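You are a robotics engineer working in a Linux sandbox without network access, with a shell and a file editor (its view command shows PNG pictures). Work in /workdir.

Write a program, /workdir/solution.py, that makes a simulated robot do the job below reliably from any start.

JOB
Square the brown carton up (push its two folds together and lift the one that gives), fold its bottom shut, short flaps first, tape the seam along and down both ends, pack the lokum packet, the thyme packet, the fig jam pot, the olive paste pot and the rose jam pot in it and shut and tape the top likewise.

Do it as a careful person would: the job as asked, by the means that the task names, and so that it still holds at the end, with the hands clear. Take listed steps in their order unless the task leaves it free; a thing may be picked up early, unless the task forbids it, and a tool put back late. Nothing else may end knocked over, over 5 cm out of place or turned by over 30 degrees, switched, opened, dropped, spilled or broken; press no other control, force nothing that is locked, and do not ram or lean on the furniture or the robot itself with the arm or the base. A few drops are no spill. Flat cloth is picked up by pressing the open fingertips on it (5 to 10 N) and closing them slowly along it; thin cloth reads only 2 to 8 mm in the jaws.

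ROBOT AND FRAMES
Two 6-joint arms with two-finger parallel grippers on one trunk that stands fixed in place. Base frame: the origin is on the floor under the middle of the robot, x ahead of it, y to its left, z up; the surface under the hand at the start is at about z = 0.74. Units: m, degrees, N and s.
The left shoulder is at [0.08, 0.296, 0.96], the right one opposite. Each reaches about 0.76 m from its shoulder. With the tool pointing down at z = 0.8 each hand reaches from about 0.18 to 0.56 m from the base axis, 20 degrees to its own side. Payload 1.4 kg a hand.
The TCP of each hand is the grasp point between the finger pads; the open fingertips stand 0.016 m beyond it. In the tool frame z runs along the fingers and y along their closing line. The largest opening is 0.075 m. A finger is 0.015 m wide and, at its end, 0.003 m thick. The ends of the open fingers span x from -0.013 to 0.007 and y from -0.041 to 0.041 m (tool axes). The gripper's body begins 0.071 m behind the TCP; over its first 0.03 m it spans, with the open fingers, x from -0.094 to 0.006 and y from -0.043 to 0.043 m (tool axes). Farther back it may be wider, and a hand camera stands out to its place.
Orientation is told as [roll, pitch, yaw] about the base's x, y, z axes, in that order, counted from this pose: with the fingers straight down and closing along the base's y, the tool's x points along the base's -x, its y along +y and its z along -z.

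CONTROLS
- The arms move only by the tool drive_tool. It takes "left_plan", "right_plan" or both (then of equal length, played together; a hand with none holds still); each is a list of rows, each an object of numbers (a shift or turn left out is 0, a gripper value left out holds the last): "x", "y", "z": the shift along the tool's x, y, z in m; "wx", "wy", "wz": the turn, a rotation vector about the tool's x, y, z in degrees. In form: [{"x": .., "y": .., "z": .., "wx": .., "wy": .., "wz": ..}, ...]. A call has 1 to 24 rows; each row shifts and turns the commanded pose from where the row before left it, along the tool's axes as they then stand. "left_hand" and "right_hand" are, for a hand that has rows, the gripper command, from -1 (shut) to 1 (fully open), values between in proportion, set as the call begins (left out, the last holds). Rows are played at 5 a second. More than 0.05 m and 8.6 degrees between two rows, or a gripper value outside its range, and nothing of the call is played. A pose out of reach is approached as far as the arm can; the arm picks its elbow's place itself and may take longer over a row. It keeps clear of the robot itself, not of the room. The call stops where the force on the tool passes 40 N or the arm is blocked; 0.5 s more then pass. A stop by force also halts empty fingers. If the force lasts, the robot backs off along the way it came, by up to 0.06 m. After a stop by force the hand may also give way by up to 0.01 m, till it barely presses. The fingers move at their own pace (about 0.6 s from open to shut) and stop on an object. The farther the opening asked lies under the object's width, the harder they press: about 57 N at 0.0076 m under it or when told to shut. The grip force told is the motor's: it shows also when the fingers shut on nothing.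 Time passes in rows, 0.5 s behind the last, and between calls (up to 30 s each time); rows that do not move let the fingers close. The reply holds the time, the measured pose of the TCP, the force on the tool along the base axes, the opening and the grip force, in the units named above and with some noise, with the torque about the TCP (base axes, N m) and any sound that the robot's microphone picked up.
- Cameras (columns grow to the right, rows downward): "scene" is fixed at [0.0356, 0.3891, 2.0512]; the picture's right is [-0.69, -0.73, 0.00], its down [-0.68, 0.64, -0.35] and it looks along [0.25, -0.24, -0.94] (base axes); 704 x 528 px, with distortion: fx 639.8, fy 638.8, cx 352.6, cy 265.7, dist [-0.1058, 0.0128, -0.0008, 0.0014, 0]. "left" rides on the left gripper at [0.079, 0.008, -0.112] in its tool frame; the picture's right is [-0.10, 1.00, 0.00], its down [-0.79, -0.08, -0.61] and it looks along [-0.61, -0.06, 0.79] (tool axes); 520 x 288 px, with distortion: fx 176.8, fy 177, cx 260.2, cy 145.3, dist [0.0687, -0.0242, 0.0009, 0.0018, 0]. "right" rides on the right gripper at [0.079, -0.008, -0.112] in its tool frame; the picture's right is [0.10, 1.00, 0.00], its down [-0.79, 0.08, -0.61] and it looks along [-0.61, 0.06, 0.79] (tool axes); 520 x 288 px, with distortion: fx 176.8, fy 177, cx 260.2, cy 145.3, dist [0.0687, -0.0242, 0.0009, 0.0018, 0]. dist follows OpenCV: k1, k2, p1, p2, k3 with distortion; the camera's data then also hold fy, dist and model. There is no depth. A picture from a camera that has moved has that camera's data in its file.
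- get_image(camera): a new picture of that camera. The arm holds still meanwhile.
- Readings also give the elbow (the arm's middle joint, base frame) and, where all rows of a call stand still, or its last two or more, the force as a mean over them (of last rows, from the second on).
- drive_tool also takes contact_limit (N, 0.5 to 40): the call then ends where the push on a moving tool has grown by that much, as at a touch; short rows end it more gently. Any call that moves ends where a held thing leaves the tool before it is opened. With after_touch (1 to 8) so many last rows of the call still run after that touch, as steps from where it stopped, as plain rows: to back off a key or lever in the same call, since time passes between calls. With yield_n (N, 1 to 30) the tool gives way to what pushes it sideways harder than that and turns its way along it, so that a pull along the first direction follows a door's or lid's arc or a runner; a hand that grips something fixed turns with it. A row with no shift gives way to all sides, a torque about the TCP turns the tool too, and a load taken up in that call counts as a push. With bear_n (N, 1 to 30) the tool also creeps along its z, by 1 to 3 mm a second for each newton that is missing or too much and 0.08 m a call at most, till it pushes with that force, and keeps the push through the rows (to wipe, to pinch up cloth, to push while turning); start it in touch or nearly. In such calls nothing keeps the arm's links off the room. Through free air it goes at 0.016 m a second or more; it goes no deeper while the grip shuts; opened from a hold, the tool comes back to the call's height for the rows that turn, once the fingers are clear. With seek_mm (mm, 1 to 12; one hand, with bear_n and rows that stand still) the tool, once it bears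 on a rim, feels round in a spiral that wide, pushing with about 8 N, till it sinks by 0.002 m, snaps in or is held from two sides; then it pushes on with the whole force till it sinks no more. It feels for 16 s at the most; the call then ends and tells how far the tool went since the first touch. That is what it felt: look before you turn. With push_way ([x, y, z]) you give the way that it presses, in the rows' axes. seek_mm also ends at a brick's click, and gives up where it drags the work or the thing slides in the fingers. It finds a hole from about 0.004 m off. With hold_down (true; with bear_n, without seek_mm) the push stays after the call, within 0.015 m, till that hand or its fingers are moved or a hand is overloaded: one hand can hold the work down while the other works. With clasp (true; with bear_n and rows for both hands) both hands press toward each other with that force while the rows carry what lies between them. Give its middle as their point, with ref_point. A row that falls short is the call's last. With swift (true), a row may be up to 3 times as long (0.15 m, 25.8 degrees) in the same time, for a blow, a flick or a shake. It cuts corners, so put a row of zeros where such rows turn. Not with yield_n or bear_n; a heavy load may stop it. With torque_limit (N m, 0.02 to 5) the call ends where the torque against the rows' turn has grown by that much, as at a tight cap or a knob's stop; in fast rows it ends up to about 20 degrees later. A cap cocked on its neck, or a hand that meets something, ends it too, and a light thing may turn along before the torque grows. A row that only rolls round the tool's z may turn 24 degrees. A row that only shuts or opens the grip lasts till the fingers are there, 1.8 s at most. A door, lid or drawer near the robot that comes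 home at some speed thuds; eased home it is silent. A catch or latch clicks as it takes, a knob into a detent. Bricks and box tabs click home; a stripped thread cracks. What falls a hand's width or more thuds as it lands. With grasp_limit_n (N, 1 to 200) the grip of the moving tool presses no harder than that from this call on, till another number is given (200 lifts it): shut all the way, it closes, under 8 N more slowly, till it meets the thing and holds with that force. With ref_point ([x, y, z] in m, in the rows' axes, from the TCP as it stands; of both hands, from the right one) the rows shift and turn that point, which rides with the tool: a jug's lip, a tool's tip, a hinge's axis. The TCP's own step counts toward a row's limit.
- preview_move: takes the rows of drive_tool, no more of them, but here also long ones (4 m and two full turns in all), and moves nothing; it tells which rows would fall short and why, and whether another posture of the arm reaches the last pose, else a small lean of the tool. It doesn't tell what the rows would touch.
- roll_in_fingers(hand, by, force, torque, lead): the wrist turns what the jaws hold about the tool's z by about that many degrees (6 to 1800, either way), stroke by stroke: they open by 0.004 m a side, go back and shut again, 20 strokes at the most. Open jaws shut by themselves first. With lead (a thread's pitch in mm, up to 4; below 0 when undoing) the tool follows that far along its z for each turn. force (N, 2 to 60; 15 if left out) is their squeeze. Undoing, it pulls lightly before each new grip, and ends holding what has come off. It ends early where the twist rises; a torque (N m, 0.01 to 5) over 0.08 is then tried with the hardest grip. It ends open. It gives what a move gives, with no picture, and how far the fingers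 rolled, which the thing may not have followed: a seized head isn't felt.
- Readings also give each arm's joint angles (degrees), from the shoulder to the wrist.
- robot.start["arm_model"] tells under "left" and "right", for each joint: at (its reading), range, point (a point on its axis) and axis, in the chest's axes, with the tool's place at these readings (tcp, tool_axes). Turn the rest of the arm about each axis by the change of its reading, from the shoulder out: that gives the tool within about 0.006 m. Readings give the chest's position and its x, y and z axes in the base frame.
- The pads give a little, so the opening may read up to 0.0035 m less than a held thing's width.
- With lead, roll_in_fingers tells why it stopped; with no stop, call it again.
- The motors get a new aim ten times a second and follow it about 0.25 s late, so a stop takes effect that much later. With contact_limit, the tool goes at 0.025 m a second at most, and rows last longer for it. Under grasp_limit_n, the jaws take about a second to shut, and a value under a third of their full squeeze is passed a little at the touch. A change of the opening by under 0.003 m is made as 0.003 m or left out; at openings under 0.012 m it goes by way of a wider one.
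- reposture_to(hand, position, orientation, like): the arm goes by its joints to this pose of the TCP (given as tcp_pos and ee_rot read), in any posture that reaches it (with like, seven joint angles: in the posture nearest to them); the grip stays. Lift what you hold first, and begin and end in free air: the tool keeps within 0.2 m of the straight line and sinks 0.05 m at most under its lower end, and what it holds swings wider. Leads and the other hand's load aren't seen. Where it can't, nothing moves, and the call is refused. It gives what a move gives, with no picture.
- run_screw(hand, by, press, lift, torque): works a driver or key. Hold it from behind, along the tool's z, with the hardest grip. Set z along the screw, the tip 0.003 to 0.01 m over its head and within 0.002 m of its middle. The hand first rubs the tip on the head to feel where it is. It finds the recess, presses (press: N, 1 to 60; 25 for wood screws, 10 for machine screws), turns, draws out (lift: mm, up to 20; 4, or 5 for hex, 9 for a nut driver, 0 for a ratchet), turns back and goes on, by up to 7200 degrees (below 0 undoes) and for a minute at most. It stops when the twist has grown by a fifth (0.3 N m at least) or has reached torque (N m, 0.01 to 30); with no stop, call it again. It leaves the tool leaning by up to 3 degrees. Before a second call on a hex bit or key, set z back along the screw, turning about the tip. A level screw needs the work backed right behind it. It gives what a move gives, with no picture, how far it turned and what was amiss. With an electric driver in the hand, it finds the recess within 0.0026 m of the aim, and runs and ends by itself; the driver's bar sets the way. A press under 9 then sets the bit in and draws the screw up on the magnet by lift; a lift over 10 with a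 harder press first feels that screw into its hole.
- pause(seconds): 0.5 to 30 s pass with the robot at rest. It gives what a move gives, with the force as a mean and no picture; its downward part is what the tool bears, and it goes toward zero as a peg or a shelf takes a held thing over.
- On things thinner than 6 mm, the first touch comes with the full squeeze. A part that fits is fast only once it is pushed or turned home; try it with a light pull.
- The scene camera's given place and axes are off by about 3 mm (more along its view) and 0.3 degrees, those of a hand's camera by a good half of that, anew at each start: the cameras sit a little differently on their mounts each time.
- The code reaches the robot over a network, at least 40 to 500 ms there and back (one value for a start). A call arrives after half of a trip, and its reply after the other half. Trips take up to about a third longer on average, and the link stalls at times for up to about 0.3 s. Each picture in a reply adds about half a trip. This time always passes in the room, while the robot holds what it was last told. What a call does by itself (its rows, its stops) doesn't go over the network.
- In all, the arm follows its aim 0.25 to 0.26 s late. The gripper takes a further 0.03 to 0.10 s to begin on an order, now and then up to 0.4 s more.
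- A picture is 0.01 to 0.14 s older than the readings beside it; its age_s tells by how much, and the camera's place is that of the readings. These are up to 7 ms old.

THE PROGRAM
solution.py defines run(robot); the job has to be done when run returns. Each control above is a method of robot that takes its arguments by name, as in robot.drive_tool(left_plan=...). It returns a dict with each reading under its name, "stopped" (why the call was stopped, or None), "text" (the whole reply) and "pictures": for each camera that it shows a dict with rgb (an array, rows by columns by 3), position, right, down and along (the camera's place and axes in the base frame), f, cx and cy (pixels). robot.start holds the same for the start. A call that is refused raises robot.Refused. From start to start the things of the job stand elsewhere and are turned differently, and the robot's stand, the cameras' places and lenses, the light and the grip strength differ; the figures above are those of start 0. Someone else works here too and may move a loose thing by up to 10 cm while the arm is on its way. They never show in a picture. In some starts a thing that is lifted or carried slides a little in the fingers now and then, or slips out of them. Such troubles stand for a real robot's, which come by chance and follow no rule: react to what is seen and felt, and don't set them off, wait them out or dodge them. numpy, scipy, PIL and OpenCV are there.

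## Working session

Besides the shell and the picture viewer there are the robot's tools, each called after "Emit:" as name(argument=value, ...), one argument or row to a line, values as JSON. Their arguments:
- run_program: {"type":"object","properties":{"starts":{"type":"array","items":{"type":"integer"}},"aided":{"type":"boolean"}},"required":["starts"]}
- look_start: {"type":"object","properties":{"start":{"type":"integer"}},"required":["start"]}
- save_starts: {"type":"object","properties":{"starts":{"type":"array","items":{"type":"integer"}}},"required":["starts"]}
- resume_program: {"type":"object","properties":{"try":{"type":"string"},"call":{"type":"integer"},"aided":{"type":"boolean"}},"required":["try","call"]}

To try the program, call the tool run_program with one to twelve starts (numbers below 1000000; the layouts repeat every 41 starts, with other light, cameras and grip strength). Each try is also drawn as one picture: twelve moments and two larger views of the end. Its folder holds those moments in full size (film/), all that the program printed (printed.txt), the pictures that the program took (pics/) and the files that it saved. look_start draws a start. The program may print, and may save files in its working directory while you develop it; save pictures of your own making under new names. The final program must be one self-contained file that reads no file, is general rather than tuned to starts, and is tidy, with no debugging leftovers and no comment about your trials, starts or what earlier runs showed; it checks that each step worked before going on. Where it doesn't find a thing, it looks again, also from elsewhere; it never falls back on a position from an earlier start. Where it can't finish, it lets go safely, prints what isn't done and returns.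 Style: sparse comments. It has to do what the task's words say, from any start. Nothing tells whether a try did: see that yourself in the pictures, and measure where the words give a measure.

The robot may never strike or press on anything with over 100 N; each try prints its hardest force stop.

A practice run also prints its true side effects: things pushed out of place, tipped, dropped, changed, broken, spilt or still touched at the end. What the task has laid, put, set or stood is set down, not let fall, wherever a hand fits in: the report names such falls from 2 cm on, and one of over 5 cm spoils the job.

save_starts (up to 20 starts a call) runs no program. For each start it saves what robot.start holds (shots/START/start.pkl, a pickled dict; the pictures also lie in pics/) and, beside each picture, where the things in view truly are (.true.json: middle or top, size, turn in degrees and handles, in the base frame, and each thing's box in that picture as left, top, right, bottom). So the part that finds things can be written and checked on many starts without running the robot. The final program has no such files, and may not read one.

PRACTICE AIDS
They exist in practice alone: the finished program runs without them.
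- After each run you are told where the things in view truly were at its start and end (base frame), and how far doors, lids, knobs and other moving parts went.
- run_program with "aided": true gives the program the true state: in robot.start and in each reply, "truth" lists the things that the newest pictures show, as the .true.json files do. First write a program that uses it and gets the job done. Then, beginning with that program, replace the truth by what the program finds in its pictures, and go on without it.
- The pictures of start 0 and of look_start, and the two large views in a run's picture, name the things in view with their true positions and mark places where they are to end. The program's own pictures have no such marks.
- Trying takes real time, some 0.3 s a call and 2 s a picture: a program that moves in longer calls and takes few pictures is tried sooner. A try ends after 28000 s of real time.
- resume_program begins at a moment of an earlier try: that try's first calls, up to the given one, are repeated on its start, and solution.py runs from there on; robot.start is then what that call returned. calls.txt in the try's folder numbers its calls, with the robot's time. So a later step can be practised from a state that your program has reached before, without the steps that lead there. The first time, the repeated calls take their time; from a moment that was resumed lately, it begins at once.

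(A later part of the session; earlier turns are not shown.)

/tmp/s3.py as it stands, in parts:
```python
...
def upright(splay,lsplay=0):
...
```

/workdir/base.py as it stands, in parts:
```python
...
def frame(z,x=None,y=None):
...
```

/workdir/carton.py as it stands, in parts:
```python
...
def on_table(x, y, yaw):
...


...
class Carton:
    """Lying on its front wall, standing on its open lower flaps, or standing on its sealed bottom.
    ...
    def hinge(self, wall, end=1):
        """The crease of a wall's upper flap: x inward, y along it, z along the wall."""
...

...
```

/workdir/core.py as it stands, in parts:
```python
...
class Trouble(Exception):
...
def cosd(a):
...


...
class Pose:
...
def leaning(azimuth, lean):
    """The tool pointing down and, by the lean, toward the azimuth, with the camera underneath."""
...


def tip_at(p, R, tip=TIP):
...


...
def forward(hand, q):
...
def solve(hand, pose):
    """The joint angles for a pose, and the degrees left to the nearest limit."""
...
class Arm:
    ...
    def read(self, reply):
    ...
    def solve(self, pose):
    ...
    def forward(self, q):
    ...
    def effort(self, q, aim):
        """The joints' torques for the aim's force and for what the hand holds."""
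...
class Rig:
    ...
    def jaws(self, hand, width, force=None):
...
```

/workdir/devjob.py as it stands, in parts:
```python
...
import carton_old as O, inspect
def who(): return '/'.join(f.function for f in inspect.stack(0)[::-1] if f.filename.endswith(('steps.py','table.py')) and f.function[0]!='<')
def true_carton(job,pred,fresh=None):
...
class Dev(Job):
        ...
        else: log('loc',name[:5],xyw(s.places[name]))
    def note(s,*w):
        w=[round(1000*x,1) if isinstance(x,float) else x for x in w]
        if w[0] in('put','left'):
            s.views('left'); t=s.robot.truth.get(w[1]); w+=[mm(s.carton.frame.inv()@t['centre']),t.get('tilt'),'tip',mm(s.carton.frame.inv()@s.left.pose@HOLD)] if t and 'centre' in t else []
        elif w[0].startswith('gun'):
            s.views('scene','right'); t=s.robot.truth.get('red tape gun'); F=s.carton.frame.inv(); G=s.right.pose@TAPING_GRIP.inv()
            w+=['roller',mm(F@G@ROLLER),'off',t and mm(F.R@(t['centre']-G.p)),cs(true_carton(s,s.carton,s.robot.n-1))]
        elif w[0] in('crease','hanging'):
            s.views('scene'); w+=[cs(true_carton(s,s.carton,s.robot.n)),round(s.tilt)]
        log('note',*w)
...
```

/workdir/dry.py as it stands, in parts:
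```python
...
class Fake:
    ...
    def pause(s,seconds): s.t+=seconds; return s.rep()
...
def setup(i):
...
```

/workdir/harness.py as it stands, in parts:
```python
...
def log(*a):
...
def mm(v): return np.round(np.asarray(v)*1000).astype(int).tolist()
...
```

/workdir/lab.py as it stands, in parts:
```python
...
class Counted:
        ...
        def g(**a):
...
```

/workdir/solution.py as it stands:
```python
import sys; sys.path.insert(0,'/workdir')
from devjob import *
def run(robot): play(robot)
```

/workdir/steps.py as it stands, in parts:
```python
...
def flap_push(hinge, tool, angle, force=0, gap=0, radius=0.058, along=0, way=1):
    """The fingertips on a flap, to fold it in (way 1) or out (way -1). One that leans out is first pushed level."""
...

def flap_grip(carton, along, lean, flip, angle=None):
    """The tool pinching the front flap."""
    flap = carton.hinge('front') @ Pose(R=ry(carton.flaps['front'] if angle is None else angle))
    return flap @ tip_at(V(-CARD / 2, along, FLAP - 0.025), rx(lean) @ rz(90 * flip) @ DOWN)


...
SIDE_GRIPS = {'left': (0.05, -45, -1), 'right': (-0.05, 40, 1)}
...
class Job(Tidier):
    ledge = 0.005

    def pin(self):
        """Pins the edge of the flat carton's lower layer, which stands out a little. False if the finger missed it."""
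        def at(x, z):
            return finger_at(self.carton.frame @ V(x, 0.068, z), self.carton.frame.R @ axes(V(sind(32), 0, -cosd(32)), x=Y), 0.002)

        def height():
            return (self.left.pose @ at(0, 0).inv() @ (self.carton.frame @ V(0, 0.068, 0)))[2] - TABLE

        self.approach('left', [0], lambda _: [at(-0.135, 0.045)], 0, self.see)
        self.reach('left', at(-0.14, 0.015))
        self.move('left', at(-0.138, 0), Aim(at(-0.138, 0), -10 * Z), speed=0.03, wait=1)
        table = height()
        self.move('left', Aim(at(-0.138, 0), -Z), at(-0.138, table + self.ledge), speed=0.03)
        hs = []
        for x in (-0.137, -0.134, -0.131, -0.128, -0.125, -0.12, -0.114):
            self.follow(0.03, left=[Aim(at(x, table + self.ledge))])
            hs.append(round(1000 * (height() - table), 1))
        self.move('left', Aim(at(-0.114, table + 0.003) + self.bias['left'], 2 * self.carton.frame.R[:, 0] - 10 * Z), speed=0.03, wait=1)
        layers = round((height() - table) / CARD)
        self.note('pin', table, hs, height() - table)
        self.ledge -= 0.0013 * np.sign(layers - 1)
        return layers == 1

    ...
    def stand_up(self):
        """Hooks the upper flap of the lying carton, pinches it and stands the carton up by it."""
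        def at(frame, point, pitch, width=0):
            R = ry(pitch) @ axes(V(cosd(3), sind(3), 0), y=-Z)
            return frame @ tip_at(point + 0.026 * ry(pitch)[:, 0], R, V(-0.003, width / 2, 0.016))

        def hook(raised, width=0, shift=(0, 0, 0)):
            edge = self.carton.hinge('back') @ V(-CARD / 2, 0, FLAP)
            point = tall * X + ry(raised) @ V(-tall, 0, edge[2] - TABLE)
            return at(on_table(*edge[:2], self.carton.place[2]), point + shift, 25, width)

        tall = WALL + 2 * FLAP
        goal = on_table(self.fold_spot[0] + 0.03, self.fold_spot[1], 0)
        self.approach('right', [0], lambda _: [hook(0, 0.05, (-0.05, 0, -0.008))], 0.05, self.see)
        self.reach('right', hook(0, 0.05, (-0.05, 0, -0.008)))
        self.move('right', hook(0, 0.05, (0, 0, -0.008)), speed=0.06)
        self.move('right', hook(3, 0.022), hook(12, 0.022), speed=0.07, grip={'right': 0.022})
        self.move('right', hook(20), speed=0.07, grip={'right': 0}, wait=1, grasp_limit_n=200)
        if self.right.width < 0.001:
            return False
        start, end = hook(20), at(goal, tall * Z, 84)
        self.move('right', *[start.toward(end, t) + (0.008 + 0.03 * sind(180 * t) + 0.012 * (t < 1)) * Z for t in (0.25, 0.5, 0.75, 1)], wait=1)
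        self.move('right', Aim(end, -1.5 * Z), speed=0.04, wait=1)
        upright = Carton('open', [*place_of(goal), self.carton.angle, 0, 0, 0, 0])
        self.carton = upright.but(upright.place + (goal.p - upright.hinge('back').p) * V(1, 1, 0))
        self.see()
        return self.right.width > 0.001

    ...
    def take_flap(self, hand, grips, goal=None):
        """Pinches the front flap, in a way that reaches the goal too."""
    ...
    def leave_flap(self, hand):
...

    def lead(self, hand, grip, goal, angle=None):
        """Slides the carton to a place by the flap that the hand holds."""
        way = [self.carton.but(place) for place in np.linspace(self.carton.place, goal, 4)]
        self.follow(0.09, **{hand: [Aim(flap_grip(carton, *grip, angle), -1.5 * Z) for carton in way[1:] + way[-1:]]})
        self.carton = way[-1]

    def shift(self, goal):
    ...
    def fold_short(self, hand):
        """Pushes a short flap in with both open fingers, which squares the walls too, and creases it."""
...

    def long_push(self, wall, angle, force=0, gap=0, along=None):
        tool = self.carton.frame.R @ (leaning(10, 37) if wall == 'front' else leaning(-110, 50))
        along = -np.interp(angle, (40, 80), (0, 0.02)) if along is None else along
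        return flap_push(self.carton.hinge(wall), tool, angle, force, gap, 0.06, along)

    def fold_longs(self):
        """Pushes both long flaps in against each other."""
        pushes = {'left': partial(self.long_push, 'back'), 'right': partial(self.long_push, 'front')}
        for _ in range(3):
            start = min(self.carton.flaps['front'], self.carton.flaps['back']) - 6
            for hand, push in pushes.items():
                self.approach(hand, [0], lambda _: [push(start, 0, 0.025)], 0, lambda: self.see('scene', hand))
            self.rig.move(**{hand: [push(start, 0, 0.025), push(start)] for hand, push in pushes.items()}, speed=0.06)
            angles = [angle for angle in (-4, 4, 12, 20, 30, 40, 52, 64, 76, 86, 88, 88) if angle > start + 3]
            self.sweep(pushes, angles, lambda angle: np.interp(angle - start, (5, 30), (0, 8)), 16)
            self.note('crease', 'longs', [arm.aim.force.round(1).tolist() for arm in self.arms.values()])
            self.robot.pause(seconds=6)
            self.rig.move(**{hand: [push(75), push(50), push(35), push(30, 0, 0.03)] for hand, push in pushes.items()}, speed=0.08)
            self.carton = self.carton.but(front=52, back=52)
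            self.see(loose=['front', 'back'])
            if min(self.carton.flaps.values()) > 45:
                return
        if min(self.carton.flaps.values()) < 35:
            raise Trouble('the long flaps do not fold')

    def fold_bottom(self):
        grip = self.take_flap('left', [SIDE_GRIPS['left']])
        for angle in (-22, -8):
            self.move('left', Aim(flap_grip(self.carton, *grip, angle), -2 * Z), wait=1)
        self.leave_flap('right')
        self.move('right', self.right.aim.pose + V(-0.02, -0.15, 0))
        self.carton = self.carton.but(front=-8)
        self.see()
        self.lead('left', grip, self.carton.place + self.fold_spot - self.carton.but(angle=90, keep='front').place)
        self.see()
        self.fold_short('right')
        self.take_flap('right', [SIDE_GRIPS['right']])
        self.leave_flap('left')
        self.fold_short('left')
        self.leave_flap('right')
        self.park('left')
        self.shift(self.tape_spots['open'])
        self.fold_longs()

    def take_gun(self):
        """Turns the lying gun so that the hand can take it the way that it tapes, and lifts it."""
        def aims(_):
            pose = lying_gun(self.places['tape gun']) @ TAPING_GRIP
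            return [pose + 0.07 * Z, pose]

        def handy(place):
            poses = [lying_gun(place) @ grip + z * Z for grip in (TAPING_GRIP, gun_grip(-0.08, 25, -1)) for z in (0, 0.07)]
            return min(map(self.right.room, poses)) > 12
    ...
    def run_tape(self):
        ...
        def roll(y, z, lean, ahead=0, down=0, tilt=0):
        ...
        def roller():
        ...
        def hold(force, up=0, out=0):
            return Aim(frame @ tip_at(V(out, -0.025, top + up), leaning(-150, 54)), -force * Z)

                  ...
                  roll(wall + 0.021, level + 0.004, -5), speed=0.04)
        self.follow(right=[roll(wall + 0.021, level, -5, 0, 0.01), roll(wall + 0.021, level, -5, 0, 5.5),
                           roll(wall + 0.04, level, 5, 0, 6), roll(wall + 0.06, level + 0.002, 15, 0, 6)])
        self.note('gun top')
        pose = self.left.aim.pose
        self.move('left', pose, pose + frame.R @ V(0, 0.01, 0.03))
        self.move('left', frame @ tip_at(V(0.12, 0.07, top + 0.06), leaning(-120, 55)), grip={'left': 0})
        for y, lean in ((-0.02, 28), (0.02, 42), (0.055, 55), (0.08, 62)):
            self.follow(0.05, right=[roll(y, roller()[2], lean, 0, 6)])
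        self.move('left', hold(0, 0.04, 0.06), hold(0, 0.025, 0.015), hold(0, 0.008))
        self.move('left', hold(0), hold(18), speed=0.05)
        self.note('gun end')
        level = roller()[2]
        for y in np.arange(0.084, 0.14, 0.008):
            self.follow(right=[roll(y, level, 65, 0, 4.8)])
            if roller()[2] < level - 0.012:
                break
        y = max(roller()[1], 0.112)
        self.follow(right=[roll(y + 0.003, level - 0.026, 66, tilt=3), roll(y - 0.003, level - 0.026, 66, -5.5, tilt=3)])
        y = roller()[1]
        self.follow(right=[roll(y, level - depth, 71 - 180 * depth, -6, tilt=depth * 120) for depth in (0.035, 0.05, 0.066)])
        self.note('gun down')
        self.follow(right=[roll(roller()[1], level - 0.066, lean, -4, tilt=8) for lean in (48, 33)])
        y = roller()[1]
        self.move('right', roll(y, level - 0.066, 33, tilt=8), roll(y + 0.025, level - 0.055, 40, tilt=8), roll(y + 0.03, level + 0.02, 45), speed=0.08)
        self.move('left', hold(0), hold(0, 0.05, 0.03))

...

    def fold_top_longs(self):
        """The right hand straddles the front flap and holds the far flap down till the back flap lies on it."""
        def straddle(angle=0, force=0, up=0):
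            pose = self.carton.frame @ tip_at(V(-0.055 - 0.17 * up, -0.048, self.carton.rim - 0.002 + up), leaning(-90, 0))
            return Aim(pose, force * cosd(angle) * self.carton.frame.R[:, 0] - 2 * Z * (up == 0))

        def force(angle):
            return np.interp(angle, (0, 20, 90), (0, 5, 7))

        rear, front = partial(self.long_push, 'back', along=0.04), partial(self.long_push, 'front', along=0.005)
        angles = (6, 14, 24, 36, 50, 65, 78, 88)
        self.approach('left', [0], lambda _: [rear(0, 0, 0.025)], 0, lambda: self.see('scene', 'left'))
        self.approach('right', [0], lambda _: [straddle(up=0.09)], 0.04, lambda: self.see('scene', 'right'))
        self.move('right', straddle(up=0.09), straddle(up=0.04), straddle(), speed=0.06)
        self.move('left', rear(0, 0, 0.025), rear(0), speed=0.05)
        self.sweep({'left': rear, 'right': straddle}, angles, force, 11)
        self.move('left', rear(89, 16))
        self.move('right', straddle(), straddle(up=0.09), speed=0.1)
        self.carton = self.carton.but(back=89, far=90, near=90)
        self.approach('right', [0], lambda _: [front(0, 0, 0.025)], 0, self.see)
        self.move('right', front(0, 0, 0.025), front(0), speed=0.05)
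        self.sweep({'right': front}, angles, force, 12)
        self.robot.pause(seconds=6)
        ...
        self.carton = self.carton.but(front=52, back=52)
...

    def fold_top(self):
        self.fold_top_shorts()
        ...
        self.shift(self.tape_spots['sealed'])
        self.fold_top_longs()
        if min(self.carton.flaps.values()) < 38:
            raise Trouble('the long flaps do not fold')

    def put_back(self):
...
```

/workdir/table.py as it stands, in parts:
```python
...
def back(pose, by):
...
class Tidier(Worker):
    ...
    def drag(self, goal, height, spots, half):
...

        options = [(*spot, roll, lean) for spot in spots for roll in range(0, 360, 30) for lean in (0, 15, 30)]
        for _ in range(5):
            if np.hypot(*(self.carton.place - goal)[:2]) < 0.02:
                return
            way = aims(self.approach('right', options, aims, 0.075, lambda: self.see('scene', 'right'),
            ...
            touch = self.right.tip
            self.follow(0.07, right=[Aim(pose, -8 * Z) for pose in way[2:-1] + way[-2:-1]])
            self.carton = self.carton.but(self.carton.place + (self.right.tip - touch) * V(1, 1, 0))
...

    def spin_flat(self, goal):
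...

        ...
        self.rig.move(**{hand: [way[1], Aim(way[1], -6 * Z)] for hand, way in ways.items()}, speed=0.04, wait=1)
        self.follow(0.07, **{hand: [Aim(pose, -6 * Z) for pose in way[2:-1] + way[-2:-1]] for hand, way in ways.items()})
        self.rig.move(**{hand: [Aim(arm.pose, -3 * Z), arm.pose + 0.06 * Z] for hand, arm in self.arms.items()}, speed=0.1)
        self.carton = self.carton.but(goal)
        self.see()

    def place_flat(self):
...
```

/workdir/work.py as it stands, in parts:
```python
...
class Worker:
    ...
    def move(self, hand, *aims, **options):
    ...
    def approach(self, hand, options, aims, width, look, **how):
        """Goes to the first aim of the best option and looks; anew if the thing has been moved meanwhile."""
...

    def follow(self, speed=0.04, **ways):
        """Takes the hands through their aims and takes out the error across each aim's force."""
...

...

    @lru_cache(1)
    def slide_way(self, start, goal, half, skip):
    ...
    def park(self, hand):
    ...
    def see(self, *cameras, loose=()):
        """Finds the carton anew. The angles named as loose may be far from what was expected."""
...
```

```bash
cd /workdir; cat > lg.sh <<'E'
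#!/bin/bash
# lg.sh run [from-pattern]: compact log
for d in runs/$1*; do echo "--- $d"; sed -n "/${2:-== 0}/,\$p" $d/log.txt | grep -v -e '^    ' -e Traceback -e '^$' -e 'heard: rip$' -e 'heard: rip,' | awk '{k=$2 $3 $4 $5; if(k!=p||/BAD/)print; p=k}' | sed 's/err \[/[/; s/  */ /g; s/ File "\/workdir\// /; s/", line / /' | cut -c1-${W:-130}; done
E
chmod +x lg.sh; ./lg.sh 058
```

```text
--- runs/058_start1
#63 == 0 t=152 cpu=18 real=166
#66 loc tray (440 165 -13.0) err (-2 -3 1.0) 
#84 loc tray (439 179 -4.0) err (-5 -1 0.0) 
#84 == 1 t=185 cpu=19 real=209
#89 see drag l(314 -229 -60.5) 2 [-2, -1] [-0. 1.] 
#101 see drag l(335 -114 -61.2) 2 [-4, -2] [-0. -0.] 
#106 see spin_flat l(335 -114 -61.2) 2 [-1, -1] [ 0. -0.] 
#122 see spin_flat l(318 -110 -23.8) 2 [8, -3] [ 8. -1.] BAD l(326 -113 -16.2) 1 
#127 see drag l(318 -110 -23.8) 2 [-3, -2] [-0. -0.] 
#139 see drag l(342 -105 -27.1) 2 [-3, -2] [-0. -0.] 
#154 see drag l(357 -104 -29.8) 2 [-3, -2] [-0. -0.] 
#159 see spin_flat l(357 -104 -29.8) 2 [-1, 1] [ 0. -0.] 
#175 see spin_flat l(418 -83 -11.7) 2 [3, -4] [3. 1.] 
#195 see spin_flat l(414 -94 -5.0) 2 [8, 3] [5. 2.] BAD l(422 -91 -0.3) 4 
#203 see pin l(414 -94 -5.0) 2 [-3, -1] [-0. -0.] 
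#206 TXT left hand out of reach, approached as far as the arm can: row 6 (row 6: the arm would meet the robot's body; short by 0.0
#216 note pin -3.3 [np.float64(3.1), np.float64(3.4), np.float64(6.0), np.float64(6.6), np.float64(6.7), np.float64(5.8), np.float
#226 see open_flat l(424 -58 -7.0) 62 [-2, -2] [ 0. -2.] 
#232 see stand_up l(424 -58 -7.0) 62 [-3, -1] [-0. -1.] 
#242 see stand_up o(402 -81 0.6) 55 -0,0,4,0 [-23, -2] [-1. 5.] BAD o(379 -83 -0.1) 60 2,-1,-2,2 tilt 3
#242 == 2 t=475 cpu=28 real=545
#247 see take_flap o(402 -82 0.5) 55 -0,0,4,0 [-4, 0] [-0. 0.] tilt 3
#259 see fold_bottom o(403 -82 0.4) 54 -4,0,1,-0 [-3, 0] [ 0. -1.] tilt 3
#266 see fold_bottom o(410 -155 0.7) 55 -5,0,1,-0 [-9, -4] [-0. -0.] tilt 7
#274 note crease far o(419 -126 0.5) 86 -9,139,0,-0 3
#279 see fold_short o(420 -124 0.8) 87 -8,101,-0,-0 [-6, -1] [-0. 0.] BAD o(414 -125 0.5) 88 -12,86,4,2 tilt 4
#283 see take_flap o(420 -124 0.8) 87 -8,101,-0,-0 [-2, -3] [1. 0.] tilt 4
#292 see take_flap o(429 -117 2.8) 87 -9,99,-0,-0 [-6, -3] [0. 1.] tilt 4
#305 note crease near o(432 -111 2.2) 93 -10,85,-0,143 3
#310 see fold_short o(433 -118 2.2) 87 -9,85,-0,96 [-5, 0] [-2. -0.] tilt 3
#320 see take_flap o(433 -120 0.3) 87 -4,85,-0,96 [-3, 0] [-0. 0.] 
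#333 see fold_longs o(430 -79 54.1) 87 -5,85,-0,96 [-5, 0] [0. 0.] 
#350 note crease longs [[0.8, -0.4, -0.9], [-0.4, 0.6, -0.0]] o(397 -137 72.7) 87 41,85,1,90 0
#355 see fold_longs o(397 -137 72.7) 87 41,89,1,90 [30, 59] [-18. -2.] BAD o(427 -77 55.1) 85 49,79,53,98 
#374 note crease longs [[-0.0, -1.5, -5.8], [-0.4, 0.5, 0.3]] o(378 -185 75.2) 87 41,89,8,88 0
#379 see fold_longs o(377 -193 76.6) 87 41,87,1,88 [14, 57] [-4. -0.] BAD o(391 -136 72.9) 87 52,85,58,91 
#398 note crease longs [[0.3, -2.2, -6.5], [-0.0, 1.1, -0.3]] o(360 -243 79.0) 87 41,87,8,88 0
#403 see fold_longs o(361 -250 80.7) 87 41,87,1,88 [9, 57] [-6. 1.] BAD o(370 -193 74.9) 88 53,80,55,89 
 harness.py 61, in guarded
 devjob.py 76, in go
 steps.py 221, in fold_bottom
 steps.py 202, in fold_longs
core.Trouble: the long flaps do not fold
--- runs/058_start34
#60 == 0 t=115 cpu=19 real=136
#60 == 1 t=115 cpu=19 real=136
#64 see spin_flat l(431 -117 -10.1) 2 [0, 3] [ 0. -1.] 
#68 see spin_flat l(432 -117 -10.1) 2 [-2, 2] [-0. -0.] 
#81 see spin_flat l(438 -100 -3.7) 2 [-1, 2] [-0. -0.] 
#89 see pin l(438 -100 -3.8) 2 [-1, 2] [-0. -0.] 
#103 note pin -3.3 [np.float64(1.8), np.float64(3.6), np.float64(6.9), np.float64(7.5), np.float64(4.9), np.float64(8.0), np.float
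#113 see open_flat l(449 -66 -5.7) 60 [-2, 2] [-0. -1.] 
#119 see stand_up l(449 -66 -5.7) 60 [-1, 2] [-0. -0.] 
#129 see stand_up o(401 -78 -0.0) 54 -0,1,3,0 [-16, -6] [1. 6.] BAD o(385 -84 0.9) 59 -10,-2,5,-4 tilt 5
#129 == 2 t=217 cpu=21 real=263
#134 see take_flap o(401 -78 -0.1) 53 -0,1,3,0 [-4, -2] [ 0. -0.] tilt 4
#146 see fold_bottom o(404 -78 -0.3) 53 -3,0,1,-1 [-4, 5] [ 1. -2.] tilt 4
#153 see fold_bottom o(412 -156 0.9) 54 -3,0,1,-1 [-13, -9] [ 1. -7.] BAD o(399 -165 1.9) 47 -11,-5,9,9 tilt 8
#161 note crease far o(393 -65 1.1) 135 -8,13,1,-1 3
#166 see fold_short o(417 -114 0.6) 91 -1,1,1,-1 [5, -3] [-1. -1.] BAD o(422 -116 -0.8) 90 -4,92,0,-3 tilt 8
#173 note crease far o(394 -64 0.9) 135 -7,12,1,-1 4
#178 see fold_short o(416 -113 0.3) 91 -1,1,1,-1 [-5, -2] [ 0. -3.] BAD o(411 -114 0.4) 88 -1,81,-4,-3 tilt 8
#185 note crease far o(393 -63 1.0) 135 -7,11,1,-1 4
#190 see fold_short o(416 -112 0.2) 91 -1,1,1,-1 [-4, -2] [-0. -2.] BAD o(412 -113 0.1) 90 -2,83,-1,-3 tilt 9
 harness.py 61, in guarded
 devjob.py 76, in go
 steps.py 214, in fold_bottom
 steps.py 177, in fold_short
core.Trouble: the far short flap does not stay folded
--- runs/058_start7
#59 == 0 t=109 cpu=19 real=129
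#59 == 1 t=109 cpu=19 real=129
#63 see spin_flat l(450 -85 -39.3) 2 [8, -4] [ 0. -1.] 
#79 see spin_flat l(433 -83 -5.7) 2 [8, -5] [ 0. -1.] 
#86 see pin l(433 -83 -5.6) 2 [8, -6] [-0. 0.] 
#97 note pin -2.1 [np.float64(1.1), np.float64(7.0), np.float64(8.0), np.float64(4.2), np.float64(4.6), np.float64(5.7), np.float6
#107 see open_flat l(445 -48 -7.1) 60 [8, -5] [ 0. -1.] 
#113 see stand_up l(445 -48 -7.1) 60 [8, -3] [-0. 0.] 
#122 see stand_up o(392 -77 -0.2) 52 -0,0,4,0 [-7, -6] [-1. 11.] BAD o(385 -83 -0.8) 63 2,-3,4,3 tilt 4
#122 == 2 t=208 cpu=22 real=253
#127 see take_flap o(391 -78 -0.0) 51 -0,0,4,0 [4, -1] [-0. 1.] tilt 3
#139 see fold_bottom o(393 -76 -0.0) 53 -4,0,1,-1 [8, 1] [ 2. -3.] BAD o(401 -75 1.6) 51 -8,-2,12,6 tilt 4
#146 see fold_bottom o(392 -155 0.3) 58 -3,0,1,-1 [7, -4] [ 0. -1.] 
#153 note crease far o(403 -124 0.1) 86 -4,141,1,-1 0
#158 see fold_short o(403 -124 0.0) 87 -4,121,1,-0 [8, -5] [0. 0.] BAD o(411 -129 0.3) 87 -2,84,5,-5 
#162 see take_flap o(403 -124 -0.1) 87 -4,119,1,-0 [8, -4] [ 0. -0.] 
#175 note crease near o(411 -120 -0.9) 93 -11,86,1,147 2
#180 see fold_short o(411 -126 -0.9) 87 -10,86,1,88 [5, -3] [-1. -0.] BAD o(416 -129 -1.8) 87 -13,118,6,86 
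#190 see take_flap o(410 -128 -2.3) 87 -4,86,1,88 [7, -3] [ 0. -0.] BAD o(417 -130 -2.1) 87 -14,84,4,90 
#203 see fold_longs o(416 -80 55.3) 87 -4,86,1,87 [6, -2] [0. 0.] 
#220 note crease longs [[-2.0, -1.7, -7.6], [4.4, 0.2, -6.1]] o(414 -86 56.5) 90 90,90,90,90 0
#225 see fold_longs o(415 -85 58.1) 87 52,90,53,89 [6, -3] [-0. 1.] 
#225 == 3 t=369 cpu=25 real=535
#228 loc tape (557 -460 20.0) err (2 4 2.0) 
#247 loc tape (537 -458 40.0) err (-0 -1 2.0) 
#262 see hold_flaps o(415 -85 58.1) 87 52,89,53,89 [5, -1] [-0. 0.] 
#265 see hold_flaps o(414 -86 58.1) 87 90,90,90,90 [6, -4] [-0. 1.] 
#270 note gun over roller [1, -83, 214] off [-3, 14, 2] o(414 -86 57.9) 87 90,90,90,90
#280 note gun wall 6.2 -116.5 roller [2, -117, 112] off [-3, 14, 2] o(414 -86 57.9) 87 90,90,90,90
#291 note gun top roller [-3, -50, 184] off [-3, 14, -1] o(414 -86 58.0) 87 90,90,90,90
#299 STOP stopped in row 7 (left hand): the arm was blocked (hand on something outside); the commanded pose is now the measured on
#301 note gun end roller [-4, 78, 185] off [-4, 13, -5] o(414 -86 58.0) 87 90,90,90,90
#308 TXT heard: snap
#312 note gun down roller [-7, 4, 182] off [-4, 12, -3] o(415 -88 58.8) 87 90,90,90,90
#313 TXT right hand out of reach, approached as far as the arm can: row 12 (row 12: the arm would meet the other arm; short by 0.0
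#321 EXC ir/harness.py 61, in guarded
 devjob.py 76, in go
 steps.py 336, in tape
 steps.py 256, in lay_gun
 work.py 84, in travel
 work.py 42, in move
 core.py 331, in move
core.Trouble: the arm has no way there
```

```bash
cd /workdir
grep -h "note pin" runs/058*/log.txt | sed 's/np.float64//g; s/[()]//g'; sed -n '/gun over/,/EXC/p' runs/058_start7/log.txt | cut -c1-150 | awk '{printf "%s; ", $0}' | sed 's/  TXT heard://g' | cut -c1-1500; echo; sed -n '/^def top_longs/,/^def /p;/^class Brace/,/^def /p' job.py | cut -c1-200; ls runs/058_start7/pics/*.png | tail -8 | xargs -n1 basename | tr '\n' ' '
```

```text
#216 note pin -3.3 [3.1, 3.4, 6.0, 6.6, 6.7, 5.8, 4.1] 3.6
#103 note pin -3.3 [1.8, 3.6, 6.9, 7.5, 4.9, 8.0, 6.8] 2.5
#97 note pin -2.1 [1.1, 7.0, 8.0, 4.2, 4.6, 5.7, 5.5] 3.2
#270 note gun over roller [1, -83, 214] off [-3, 14, 2] o(414 -86 57.9) 87 90,90,90,90; #280 note gun wall 6.2 -116.5 roller [2, -117, 112] off [-3, 14, 2] o(414 -86 57.9) 87 90,90,90,90; #281  rip; #284  rip; #286  rip; #289  rip; #291 note gun top roller [-3, -50, 184] off [-3, 14, -1] o(414 -86 58.0) 87 90,90,90,90; #294  rip, rip; #295  rip; #296  rip; #297  rip; #299   STOP stopped in row 7 (left hand): the arm was blocked (hand on something outside); the commanded pose is now the measured one; #301 note gun end roller [-4, 78, 185] off [-4, 13, -5] o(414 -86 58.0) 87 90,90,90,90; #308  snap; #309  rip; #312 note gun down roller [-7, 4, 182] off [-4, 12, -3] o(415 -88 58.8) 87 90,90,90,90; #313   TXT right hand out of reach, approached as far as the arm can: row 12 (row 12: the arm would meet the other arm; short by 0.005 m and 1.0 degre; #314  rip; #315   TXT right hand out of reach, approached as far as the arm can: row 1 (row 1: the arm would meet the other arm; short by 0.005 m and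 1.0 degrees; #317   TXT right hand out of reach, approached as far as the arm can: row 1 (row 1: the arm would meet the other arm; short by 0.006 m and 1.0 degrees; #320  rip, rip; #321 EXC ir/harness.py", line 61, in guarded; 

class Brace:
    def __init__(s,H,pose,down=0): s.H,s.pose,s.down,s.way=H,pose,down,1
    def aim(s,a,f=0,out=0): return Aim(s.pose+-out*s.H.R[:,0],f*cosd(a)*s.H.R[:,0]-s.down*Z)
def sweep(g,pushes,angles,force,fmax,gain=.8):
def top_longs(g,W):
    B=Push(hinge(W,'back',RIM),W.R@leaning(-135,58),r=.058,along=lambda a:.04)
    S=Brace(hinge(W,'front',RIM),W@tip_at(V(-.055,-.048,RIM-.002),leaning(-90,0)),2)
    print('rooms',rooms(g,'left',[B.aim(a) for a in (0,45,90)]),rooms(g,'right',[S.pose,S.pose+.085*Z]),[apart(g,B.aim(a),S.pose,0,.04) for a in (0,30,60,88)])
    travel(g,'left',B.aim(0,0,.02),gun=False); travel(g,'right',S.pose+V(0,0,.085)-.015*W.R[:,0],.04,gun=False)
    g.move(right=[S.pose+V(0,0,.04)-.008*W.R[:,0],S.aim(0)],speed=.06); g.move(left=B.aim(0),speed=.05); show(g); state(g,'r0')
    force=lambda a:np.interp(a,(0,20,90),(0,5,7))
    sweep(g,dict(left=B,right=S),(6,14,24,36,50,65,78,88),force,11); state(g,'r1'); g.robot.pause(seconds=5)
    g.move(left=[B.aim(a) for a in (70,50)]+[B.aim(35,0,.015)],right=[S.pose]*3,speed=.1); g.move(right=S.pose+V(0,0,.085)-.012*W.R[:,0])
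    c=state(g,'r2'); W=frame_of(c)
    F=Push(hinge(W,'front',RIM),W.R@leaning(10,42),r=.058)
    S=Brace(hinge(W,'back',RIM),W@tip_at(V(.078,0,RIM-.025),leaning(-135,55)))
    travel(g,'left',S.aim(0,0,.02),gun=False); g.jaws('right',0); travel(g,'right',F.aim(0,0,.02),gun=False)
    g.move(left=S.aim(0),right=F.aim(0),speed=.05)
    sweep(g,dict(left=S,right=F),(6,14,24,36,50,65,78,88),force,11); state(g,'r3'); g.robot.pause(seconds=5)
    g.move(right=[F.aim(a) for a in (70,50)]+[F.aim(35,0,.015)],left=[S.pose]*2+[S.aim(0,0,.02)],speed=.1)
    return state(g,'r4')
308_scene.png 309_right.png 319_scene.png 320_right.png 329_scene.png 330_right.png 340_scene.png 341_right.png 
```

```bash
cd /workdir; sed -n '/^def far/,/^def [a-eg-z]/p;/^def track/,/^def /p' job.py | cut -c1-220; sed -n '298,313p' runs/058_start7/calls.txt | tr '\n' ';'; python pv.py 058_start7 2 620 329_scene:200,150,560,450 340_scene:200,150,560,450 330_ 341_
```

```text
def track(g,h,aims,extra=None,gain=.8,fmax=9,speed=.04,note=None):
    """Follows the aims; across each aim's force, the error is taken out by more force."""
    arm=g.arms[h]; extra=np.zeros(3) if extra is None else extra
    for aim in aims:
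        n=unit(aim.force) if aim.force.any() else np.zeros(3); P=np.eye(3)-np.outer(n,n); extra=P@extra
        g.move(**{h:Aim(aim.pose,aim.force+extra,aim.at)},speed=speed,spin=25)
        pose,points,spins=chain(h,arm.q+arm.offset); J=np.cross(spins,pose@aim.at-points)
        C=P@(J.T@(J/STIFFNESS[:,None])+3e-4*np.eye(3))@P+np.outer(n,n)
        extra=extra+gain*np.linalg.solve(C,P@(aim.pose@aim.at-pose@aim.at)); extra*=min(1,fmax/(np.linalg.norm(extra)+1e-9))
        if note: note(extra)
    return extra
def tape(g,W,top,F,hold2=True):
def track(g,h,aims,bias=None,gain=.6,speed=.04,note=None):
    """Follows the aims; across each aim's force, the error is taken out."""
    arm=g.arms[h]; bias=np.zeros(3) if bias is None else bias
    for aim in aims:
        g.move(**{h:Aim(aim.pose+bias,aim.force,aim.at)},speed=speed,spin=25)
        n=unit(aim.force) if aim.force.any() else np.zeros(3); e=aim.pose@aim.at-arm.pose@aim.at
        bias=np.clip(bias+gain*(e-n*(n@e)),-.015,.015)
        if note: note(bias*1000)
    return bias
def far(g,W,top,F,e=None):
def far(g,W,top,F,e=None):
    arm=g.right; A=lambda *p:roll_aim(W,F,*p); at=lambda:W.inv()@(arm.pose@F.inv()@ROLLER)
    note=lambda e=np.zeros(3):print('  #',g.robot.n,(at()*1000).round(0),(W.inv()@(arm.aim.pose@F.inv()@ROLLER)*1000).round(0),(W.R.T@e).round(1),(W.R.T@arm.felt).round(0),(W.R.T@turn_of(arm.pose.R@arm.aim.pose.R.T)).rou
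    H=lambda f,up=0,out=0:Aim(W@tip_at(V(out,-.025,top+up),leaning(-145,45)),(0,0,-f))
    level=at()[2]; g.move(left=[H(0,.03,.02),H(0,.008)]); g.move(left=[H(0),H(20)],speed=.05); show(g,'',['left'])
    for y in np.arange(.084,.14,.008):
        e=track(g,'right',[A(y,level,68,0,-4.8)],e,note=note)
        if at()[2]<level-.012: break
    y=max(at()[1],.112)
    e=track(g,'right',[A(y+.003,level-.026,70)],e,note=note)
    e=track(g,'right',[A(y-.003,level-.026,70,-5.5)],e,note=note); y=at()[1]
    e=track(g,'right',[A(y,level-d,70,-6) for d in (.035,.05,.07)],e,note=note); gun_state(g,W,F,'w')
    e=track(g,'right',[A(at()[1],level-.07,psi,-4) for psi in (48,33)],e,note=note)
    y=at()[1]; g.move(right=[A(y,level-.07,33),A(y+.025,level-.06,40),A(y+.03,level+.02,45)],speed=.08)
    g.move(left=[H(0),H(0,.04,.03)])
def roll_over(g,A,B,high,low,along=.1035,half=.0735,span=78,width=.045):
298 469.8 s drive_tool;299 472.3 s drive_tool;300 472.4 s get_image;301 472.6 s get_image;302 473.7 s drive_tool;303 474.7 s drive_tool;304 475.7 s drive_tool;305 476.6 s drive_tool;306 478.0 s drive_tool;307 479.2 s drive_tool;308 481.2 s drive_tool;309 482.2 s drive_tool;310 483.2 s drive_tool;311 483.3 s get_image;312 483.5 s get_image;313 486.6 s drive_tool;
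```

View /workdir/v/a.png

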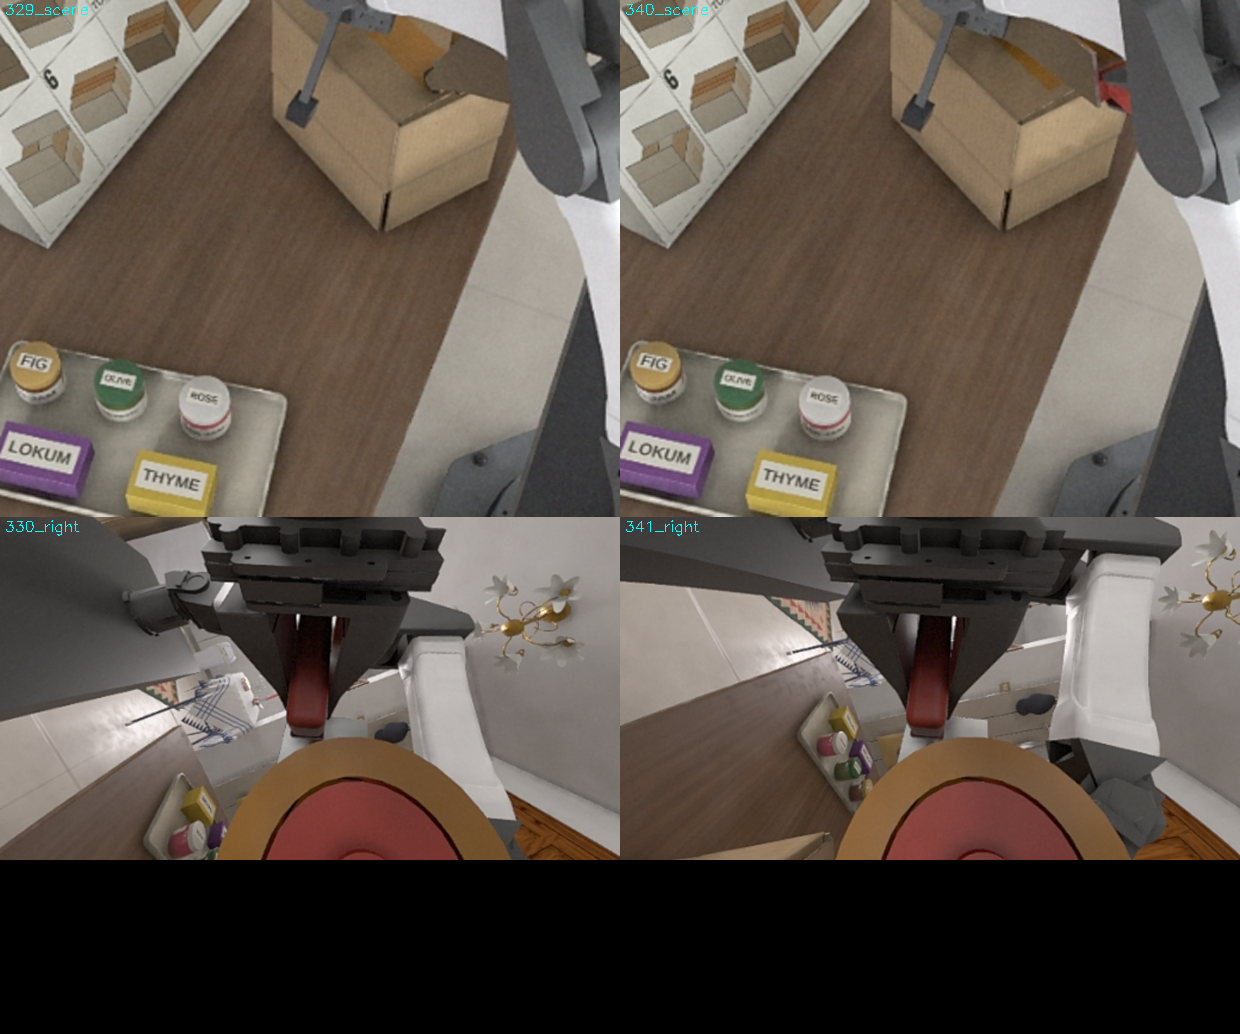

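```bash
cd /workdir; cat > t/b.py <<'E'
import sys; sys.path.insert(0,'/workdir')
from dry import *
os.chdir('/tmp/dry')
job=setup(34)
for stance,place,az,lean,f in (('open',(.424,-.089,59),-145,45,20),('open',(.42,-.089,58),-150,54,18),('open',(.42,-.089,58),-150,54,15),('sealed',(.42,-.08,46),-150,54,15),('open',(.42,-.089,58),-90,35,14),('open',(.42,-.089,58),-110,50,16),('sealed',(.42,-.08,46),-110,50,16)):
    c=Carton(stance,[*place,90,89,90,89,90]); p=c.frame@tip_at(V(0,-.025,c.rim+CARD),leaning(az,lean)); a=job.left; q=a.solve(p)
    e=np.degrees(a.effort(q,Aim(p,-f*Z))/STIFFNESS); g=a.forward(q+e).gap(p); print(stance,az,lean,f,e.round(1),mm(g[0]),round(g[1],1))
E
python t/b.py; grep -rh "blocked" runs/0[0-5]*/printed.txt | cut -c1-120 | sort | uniq -c | head
```

```text
open -145 45 20 [ 0.   7.5  5.2 12.6  6.9  0. ] 139 26.2
open -150 54 18 [ 0.   6.7  4.7 11.9  8.3 -0. ] 130 24.7
open -150 54 15 [ 0.   5.6  3.9  9.9  6.9 -0. ] 109 20.6
sealed -150 54 15 [ 0.   5.5  3.4  6.6  8.9 -0. ] 99 17.8
open -90 35 14 [ 0.   5.3  3.6  8.7 -1.4 -0. ] 95 17.7
open -110 50 16 [ 0.   6.1  4.7 15.5  0.7  0. ] 142 26.3
sealed -110 50 16 [ 0.   6.   4.3 14.7  2.5  0. ] 140 25.1
      3   STOP# 147 stopped in row 7 (left hand): the arm was blocked (hand on something outside); the commanded pose is now the
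      1   STOP# 266 stopped in row 10 (left hand): the arm was blocked; the commanded pose is now the measured one
      1   STOP# 267 stopped in row 2 (left hand): the arm was blocked; the commanded pose is now the measured one
      1 STOP stopped in row 10 (left hand): the arm was blocked (hand on something outside); the commanded pose is now the measu
      1 STOP stopped in row 7 (right hand): the arm was blocked (hand on something outside); the commanded pose is now the measu
      1 STOP stopped in row 9 (left hand): the arm was blocked (hand on something outside); the commanded pose is now the measur
```

```bash
cd /workdir; python - <<'E'
w=open('work.py').read()
old=w[w.index("    def follow(self"):w.index("    @lru_cache(1)")]
new='''    def follow(self, speed=0.04, drag=0, **ways):
        """Takes the hands through their aims against a drag, and takes out the error across each aim's force."""
        for aims in zip(*ways.values()):
            aims = dict(zip(ways, aims))
            flat = {hand: np.eye(3) - np.outer(aim.force, aim.force) / (aim.force @ aim.force + 1e-9) for hand, aim in aims.items()}

            def lack(hand):
                return flat[hand] @ (aims[hand].pose @ aims[hand].at - self.arms[hand].pose @ aims[hand].at)

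            pulls = {hand: drag * lack(hand) / max(np.linalg.norm(lack(hand)), 0.008) for hand in aims}
            self.rig.move(**{hand: Aim(aim.pose + self.bias[hand], aim.force + pulls[hand], aim.at) for hand, aim in aims.items()}, speed=speed, spin=25)
            for hand in aims:
                self.bias[hand] = np.clip(self.bias[hand] + 0.6 * lack(hand), -0.015, 0.015)

    def sweep(self, pushes, angles, force, most, braces={}):
        """Takes each hand through its aims push(angle, force), adding the force that it lacks to keep up. A brace pushes back."""
        extra = {hand: 0 for hand in pushes}
        for angle in angles:
            aims = {hand: push(angle, force(angle)) for hand, push in pushes.items()}
            total = {hand: aim.force + extra[hand] for hand, aim in aims.items()}
            total = {hand: f * min(1, most / (np.linalg.norm(f) + 1e-9)) for hand, f in total.items()}
            counter = 0.8 * sum(total.values()) * V(1, 1, 0)
            self.rig.move(**{hand: Aim(aims[hand].pose, f) for hand, f in total.items()},
                          **{hand: Aim(aim.pose, aim.force - counter) for hand, aim in braces.items()}, speed=0.07)
            extra = {hand: self.arms[hand].aim.force + 0.8 * self.arms[hand].lack() - aim.force for hand, aim in aims.items()}

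'''
w=w.replace(old,new); open('work.py','w').write(w)

t=open('table.py').read()
t=t.replace("self.follow(0.07, right=[Aim(pose, -8 * Z) for pose in way[2:-1] + way[-2:-1]])","self.follow(0.07, 2.5, right=[Aim(pose, -8 * Z) for pose in way[2:-1] + 2 * way[-2:-1]])")
t=t.replace("self.follow(0.07, **{hand: [Aim(pose, -6 * Z) for pose in way[2:-1] + way[-2:-1]]","self.follow(0.07, 2.5, **{hand: [Aim(pose, -6 * Z) for pose in way[2:-1] + 2 * way[-2:-1]]")
t=t.replace("if np.hypot(*(self.carton.place - goal)[:2]) < 0.02:\n                return","if np.hypot(*(self.carton.place - goal)[:2]) < 0.012 + 0.003 * attempt:\n                return")
t=t.replace("        for _ in range(5):\n            if np.hypot(*(self.carton.place - goal)","        for attempt in range(6):\n            if np.hypot(*(self.carton.place - goal)")
open('table.py','w').write(t)

s=open('steps.py').read()
old=s[s.index("        self.move('left', Aim(at(-0.138, 0), -Z), at(-0.138, table + self.ledge)"):s.index("        layers = round(")]
new='''        z = table + 0.005
        self.move('left', Aim(at(-0.138, 0), -Z), at(-0.136, z), at(-0.123, z), speed=0.03, wait=1)
        hs = [height() - table]
        while height() < table + self.ledge and z < table + 0.016:
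            z += 0.0012
            self.move('left', at(-0.122, z), wait=1)
            hs.append(height() - table)
        self.move('left', at(-0.114, z), speed=0.03, wait=1)
        hs.append(height() - table)
        self.move('left', Aim(at(-0.114, z - 0.003), 2 * self.carton.frame.R[:, 0] - 10 * Z), speed=0.03, wait=1)
'''
s=s.replace(old,new).replace("ledge = 0.005","ledge = 0.0045").replace("self.note('pin', table, hs, height() - table)","self.note('pin', table, *hs, height() - table)")
s=s.replace("""        self.move('right', Aim(end, -1.5 * Z), speed=0.04, wait=1)
        upright""","""        self.move('right', Aim(end, -1.0 * Z), speed=0.04, wait=1)
        held = self.right.width > 0.001
        self.move('right', end + 0.002 * Z, wait=1, grip={'right': 0.012})
        self.rig.jaws('right', 0.045)
        self.move('right', end + V(-0.015, 0, 0.045), end + V(-0.04, -0.15, 0.04))
        upright""")
s=s.replace("""        self.see()
        return self.right.width > 0.001""","""        self.see()
        return held""").replace("goal = on_table(self.fold_spot[0] + 0.03, self.fold_spot[1], 0)","goal = on_table(self.fold_spot[0] + 0.025, self.fold_spot[1], 0)")
s=s.replace("(goal.p - upright.hinge('back').p) * V(1, 1, 0))","(goal.p + 0.018 * X - upright.hinge('back').p) * V(1, 1, 0))")
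s=s.replace("def flap_grip(carton, along, lean, flip, angle=None):","def flap_grip(carton, along, lean, flip, angle=-3):").replace("Pose(R=ry(carton.flaps['front'] if angle is None else angle))","Pose(R=ry(angle))")
s=s.replace("def lead(self, hand, grip, goal, angle=None):","def lead(self, hand, grip, goal):").replace("flap_grip(carton, *grip, angle), -1.5 * Z) for carton","flap_grip(carton, *grip), -1.5 * Z) for carton")
old=s[s.index("    def long_push(self"):s.index("    def take_gun")]
new='''    def fold_longs(self):
        """The right hand straddles the front flap and holds the far flap down till the back flap lies on it."""
        def push(wall, angle, force=0, gap=0):
            tool, along = (leaning(10, 37), -0.01) if wall == 'front' else (leaning(-110, 48), 0.035)
            return flap_push(self.carton.hinge(wall), self.carton.frame.R @ tool, angle, force, gap, np.interp(angle, (40, 88), (0.06, 0.055)), along)

        def straddle(angle=0, force=0, up=0):
            pose = self.carton.frame @ tip_at(V(-0.055 - 0.1 * up, -0.048, self.carton.rim - 0.002 + up), leaning(-90, 0))
            return Aim(pose, force * cosd(angle) * self.carton.frame.R[:, 0] - 2 * Z * (up == 0))

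        def force(angle):
            return np.interp(angle, (0, 20, 90), (0, 5, 8))

        rear, front = partial(push, 'back'), partial(push, 'front')
        angles = (6, 14, 24, 36, 50, 65, 78, 88, 88)
        self.approach('left', [0], lambda _: [rear(0, 0, 0.025)], 0, lambda: self.see('scene', 'left'))
        self.approach('right', [0], lambda _: [straddle(up=0.085)], 0.04, lambda: self.see('scene', 'right'))
        self.move('right', straddle(up=0.085), straddle(up=0.04), straddle(), speed=0.06)
        self.move('left', rear(0, 0, 0.025), rear(0), speed=0.05)
        self.sweep({'left': rear, 'right': straddle}, angles, force, 11)
        self.note('crease', 'back', [arm.aim.force.round(1).tolist() for arm in self.arms.values()])
        self.move('left', rear(89, 12))
        self.move('right', straddle(), straddle(up=0.085), speed=0.1)
        self.carton = self.carton.but(back=89, far=90, near=90)
        self.approach('right', [0], lambda _: [front(-4, 0, 0.025)], 0, self.see)
        self.move('right', front(-4, 0, 0.025), front(-4), speed=0.05)
        self.sweep({'right': front}, angles, force, 12, {'left': self.left.aim})
        self.note('crease', 'front', [arm.aim.force.round(1).tolist() for arm in self.arms.values()])
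        self.robot.pause(seconds=6)
        self.rig.move(**{hand: [push(75), push(50), push(35), push(30, 0, 0.03)] for hand, push in (('left', rear), ('right', front))}, speed=0.08)
        self.carton = self.carton.but(front=52, back=52)
        self.see(loose=['front', 'back'])
        if min(self.carton.flaps.values()) < 35:
            raise Trouble('the long flaps do not fold')

    def fold_bottom(self):
        grip = self.take_flap('left', [SIDE_GRIPS['left']])
        self.lead('left', grip, self.carton.place + self.fold_spot - self.carton.but(angle=90, keep='front').place)
        self.see()
        self.fold_short('right')
        self.take_flap('right', [SIDE_GRIPS['right']])
        self.leave_flap('left')
        self.fold_short('left')
        self.leave_flap('right')
        self.park('left')
        self.shift(self.tape_spots['open'])
        self.fold_longs()

'''
s=s.replace(old,new)
s=s[:s.index("    def fold_top_longs")]+s[s.index("    def fold_top(self)"):]
s=s.replace("""        self.fold_top_longs()
        if min(self.carton.flaps.values()) < 38:
            raise Trouble('the long flaps do not fold')
""","        self.fold_longs()\n")
s=s.replace("""            return Aim(frame @ tip_at(V(out, -0.025, top + up), leaning(-150, 54)), -force * Z)""","""            return Aim(frame @ tip_at(V(out, -0.025, top + up), leaning(-150, 52)), force * frame.R @ V(0, 0.2, -1))""").replace("hold(18)","hold(14)")
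old=s[s.index("        for y in np.arange(0.084, 0.14, 0.008):"):s.index("        self.note('gun down')")]
new='''        for y in np.arange(0.086, 0.14, 0.008):
            self.follow(drag=1.5, right=[roll(y, level, 65, 0, 4.8)])
            if roller()[2] < level - 0.012:
                break
        y = wall + 0.232
        for depth in np.arange(0.024, 0.06, 0.006):
            self.follow(drag=2.5, right=[roll(y + 0.005, level - depth, 66, tilt=3)])
            if roller()[2] < level - 0.025:
                break
        self.follow(drag=1.5, right=[roll(y, level - 0.03, 66, -2.5, tilt=3), roll(y, level - 0.032, 66, -5.5, tilt=3)])
        y = roller()[1]
        self.follow(drag=2.5, right=[roll(y, level - depth, 71 - 180 * depth, -6, tilt=depth * 120) for depth in (0.042, 0.054, 0.066)])
'''
s=s.replace(old,new)
s=s.replace("self.follow(0.05, right=[roll(y, roller()[2], lean, 0, 6)])","self.follow(0.05, 1.5, right=[roll(y, roller()[2], lean, 0, 6)])")
open('steps.py','w').write(s)
d=open('devjob.py').read()
d=d.replace("    def note(s,*w):","""    def follow(s,speed=.04,drag=0,**ways):
        if not (len(s.held['right']) and 'right' in ways): return super().follow(speed,drag,**ways)
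        for a in ways['right']:
            super().follow(speed,drag,right=[a]); F=s.carton.frame.inv()
            log('roll',mm(F@a.pose@a.at)[1:],mm(F@s.right.pose@a.at),mm(F.R@s.bias['right'])[1:],(F.R@s.right.aim.force).round(1)[1:],s.rig.reply['text'].count('rip')-s.rig.reply['text'].count('grip'))
    def note(s,*w):""").replace("[round(1000*x,1) if","[round(1000*float(x),1) if")
open('devjob.py','w').write(d)
E
sed -i "s/-e 'heard: rip\$'/-e ' roll ' -e 'heard: rip\$'/" lg.sh
python dry.py 123456789 34 7 14 | grep -v -e 'splay' -e 'ARMS.* [0-7]$' -e 'ROOM.* [0-7]$' -e 'TIGHT.* [0-4] \[' | cut -c1-220
```

```text
layout 34 front 218 rear 628
   choose 0 [(-2, 103, 20)] [17. 34. 52. 93. 90. 51.]
  TROUBLE fold_bottom the right hand cannot get there ['fold_bottom', 'fold_longs', 'approach', 'choose', 'choose']
   time 222
layout 7 front 274 rear 657
   choose 0 [(-2, 103, 20)] [17. 34. 52. 93. 90. 51.]
  TROUBLE fold_bottom the right hand cannot get there ['fold_bottom', 'fold_longs', 'approach', 'choose', 'choose']
   time 222
layout 14 front 318 rear 754
   choose (90, -15, np.float64(-0.11000000000000001), -1) [(2, 91, 2), (2, 31, 2), (25, 31, 2), (23, 31, 2), (18, 31, 2), (11, 31, 2), (0, 31, 2), (-9, 30, 2), (-12, 50, 20)] [ 3. 79. 14. 72. 90.  1.]
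  TROUBLE clear_tray the left hand cannot get there ['clear_tray', 'slide_tray', 'slide', 'approach', 'choose', 'choose']
   time 5
```

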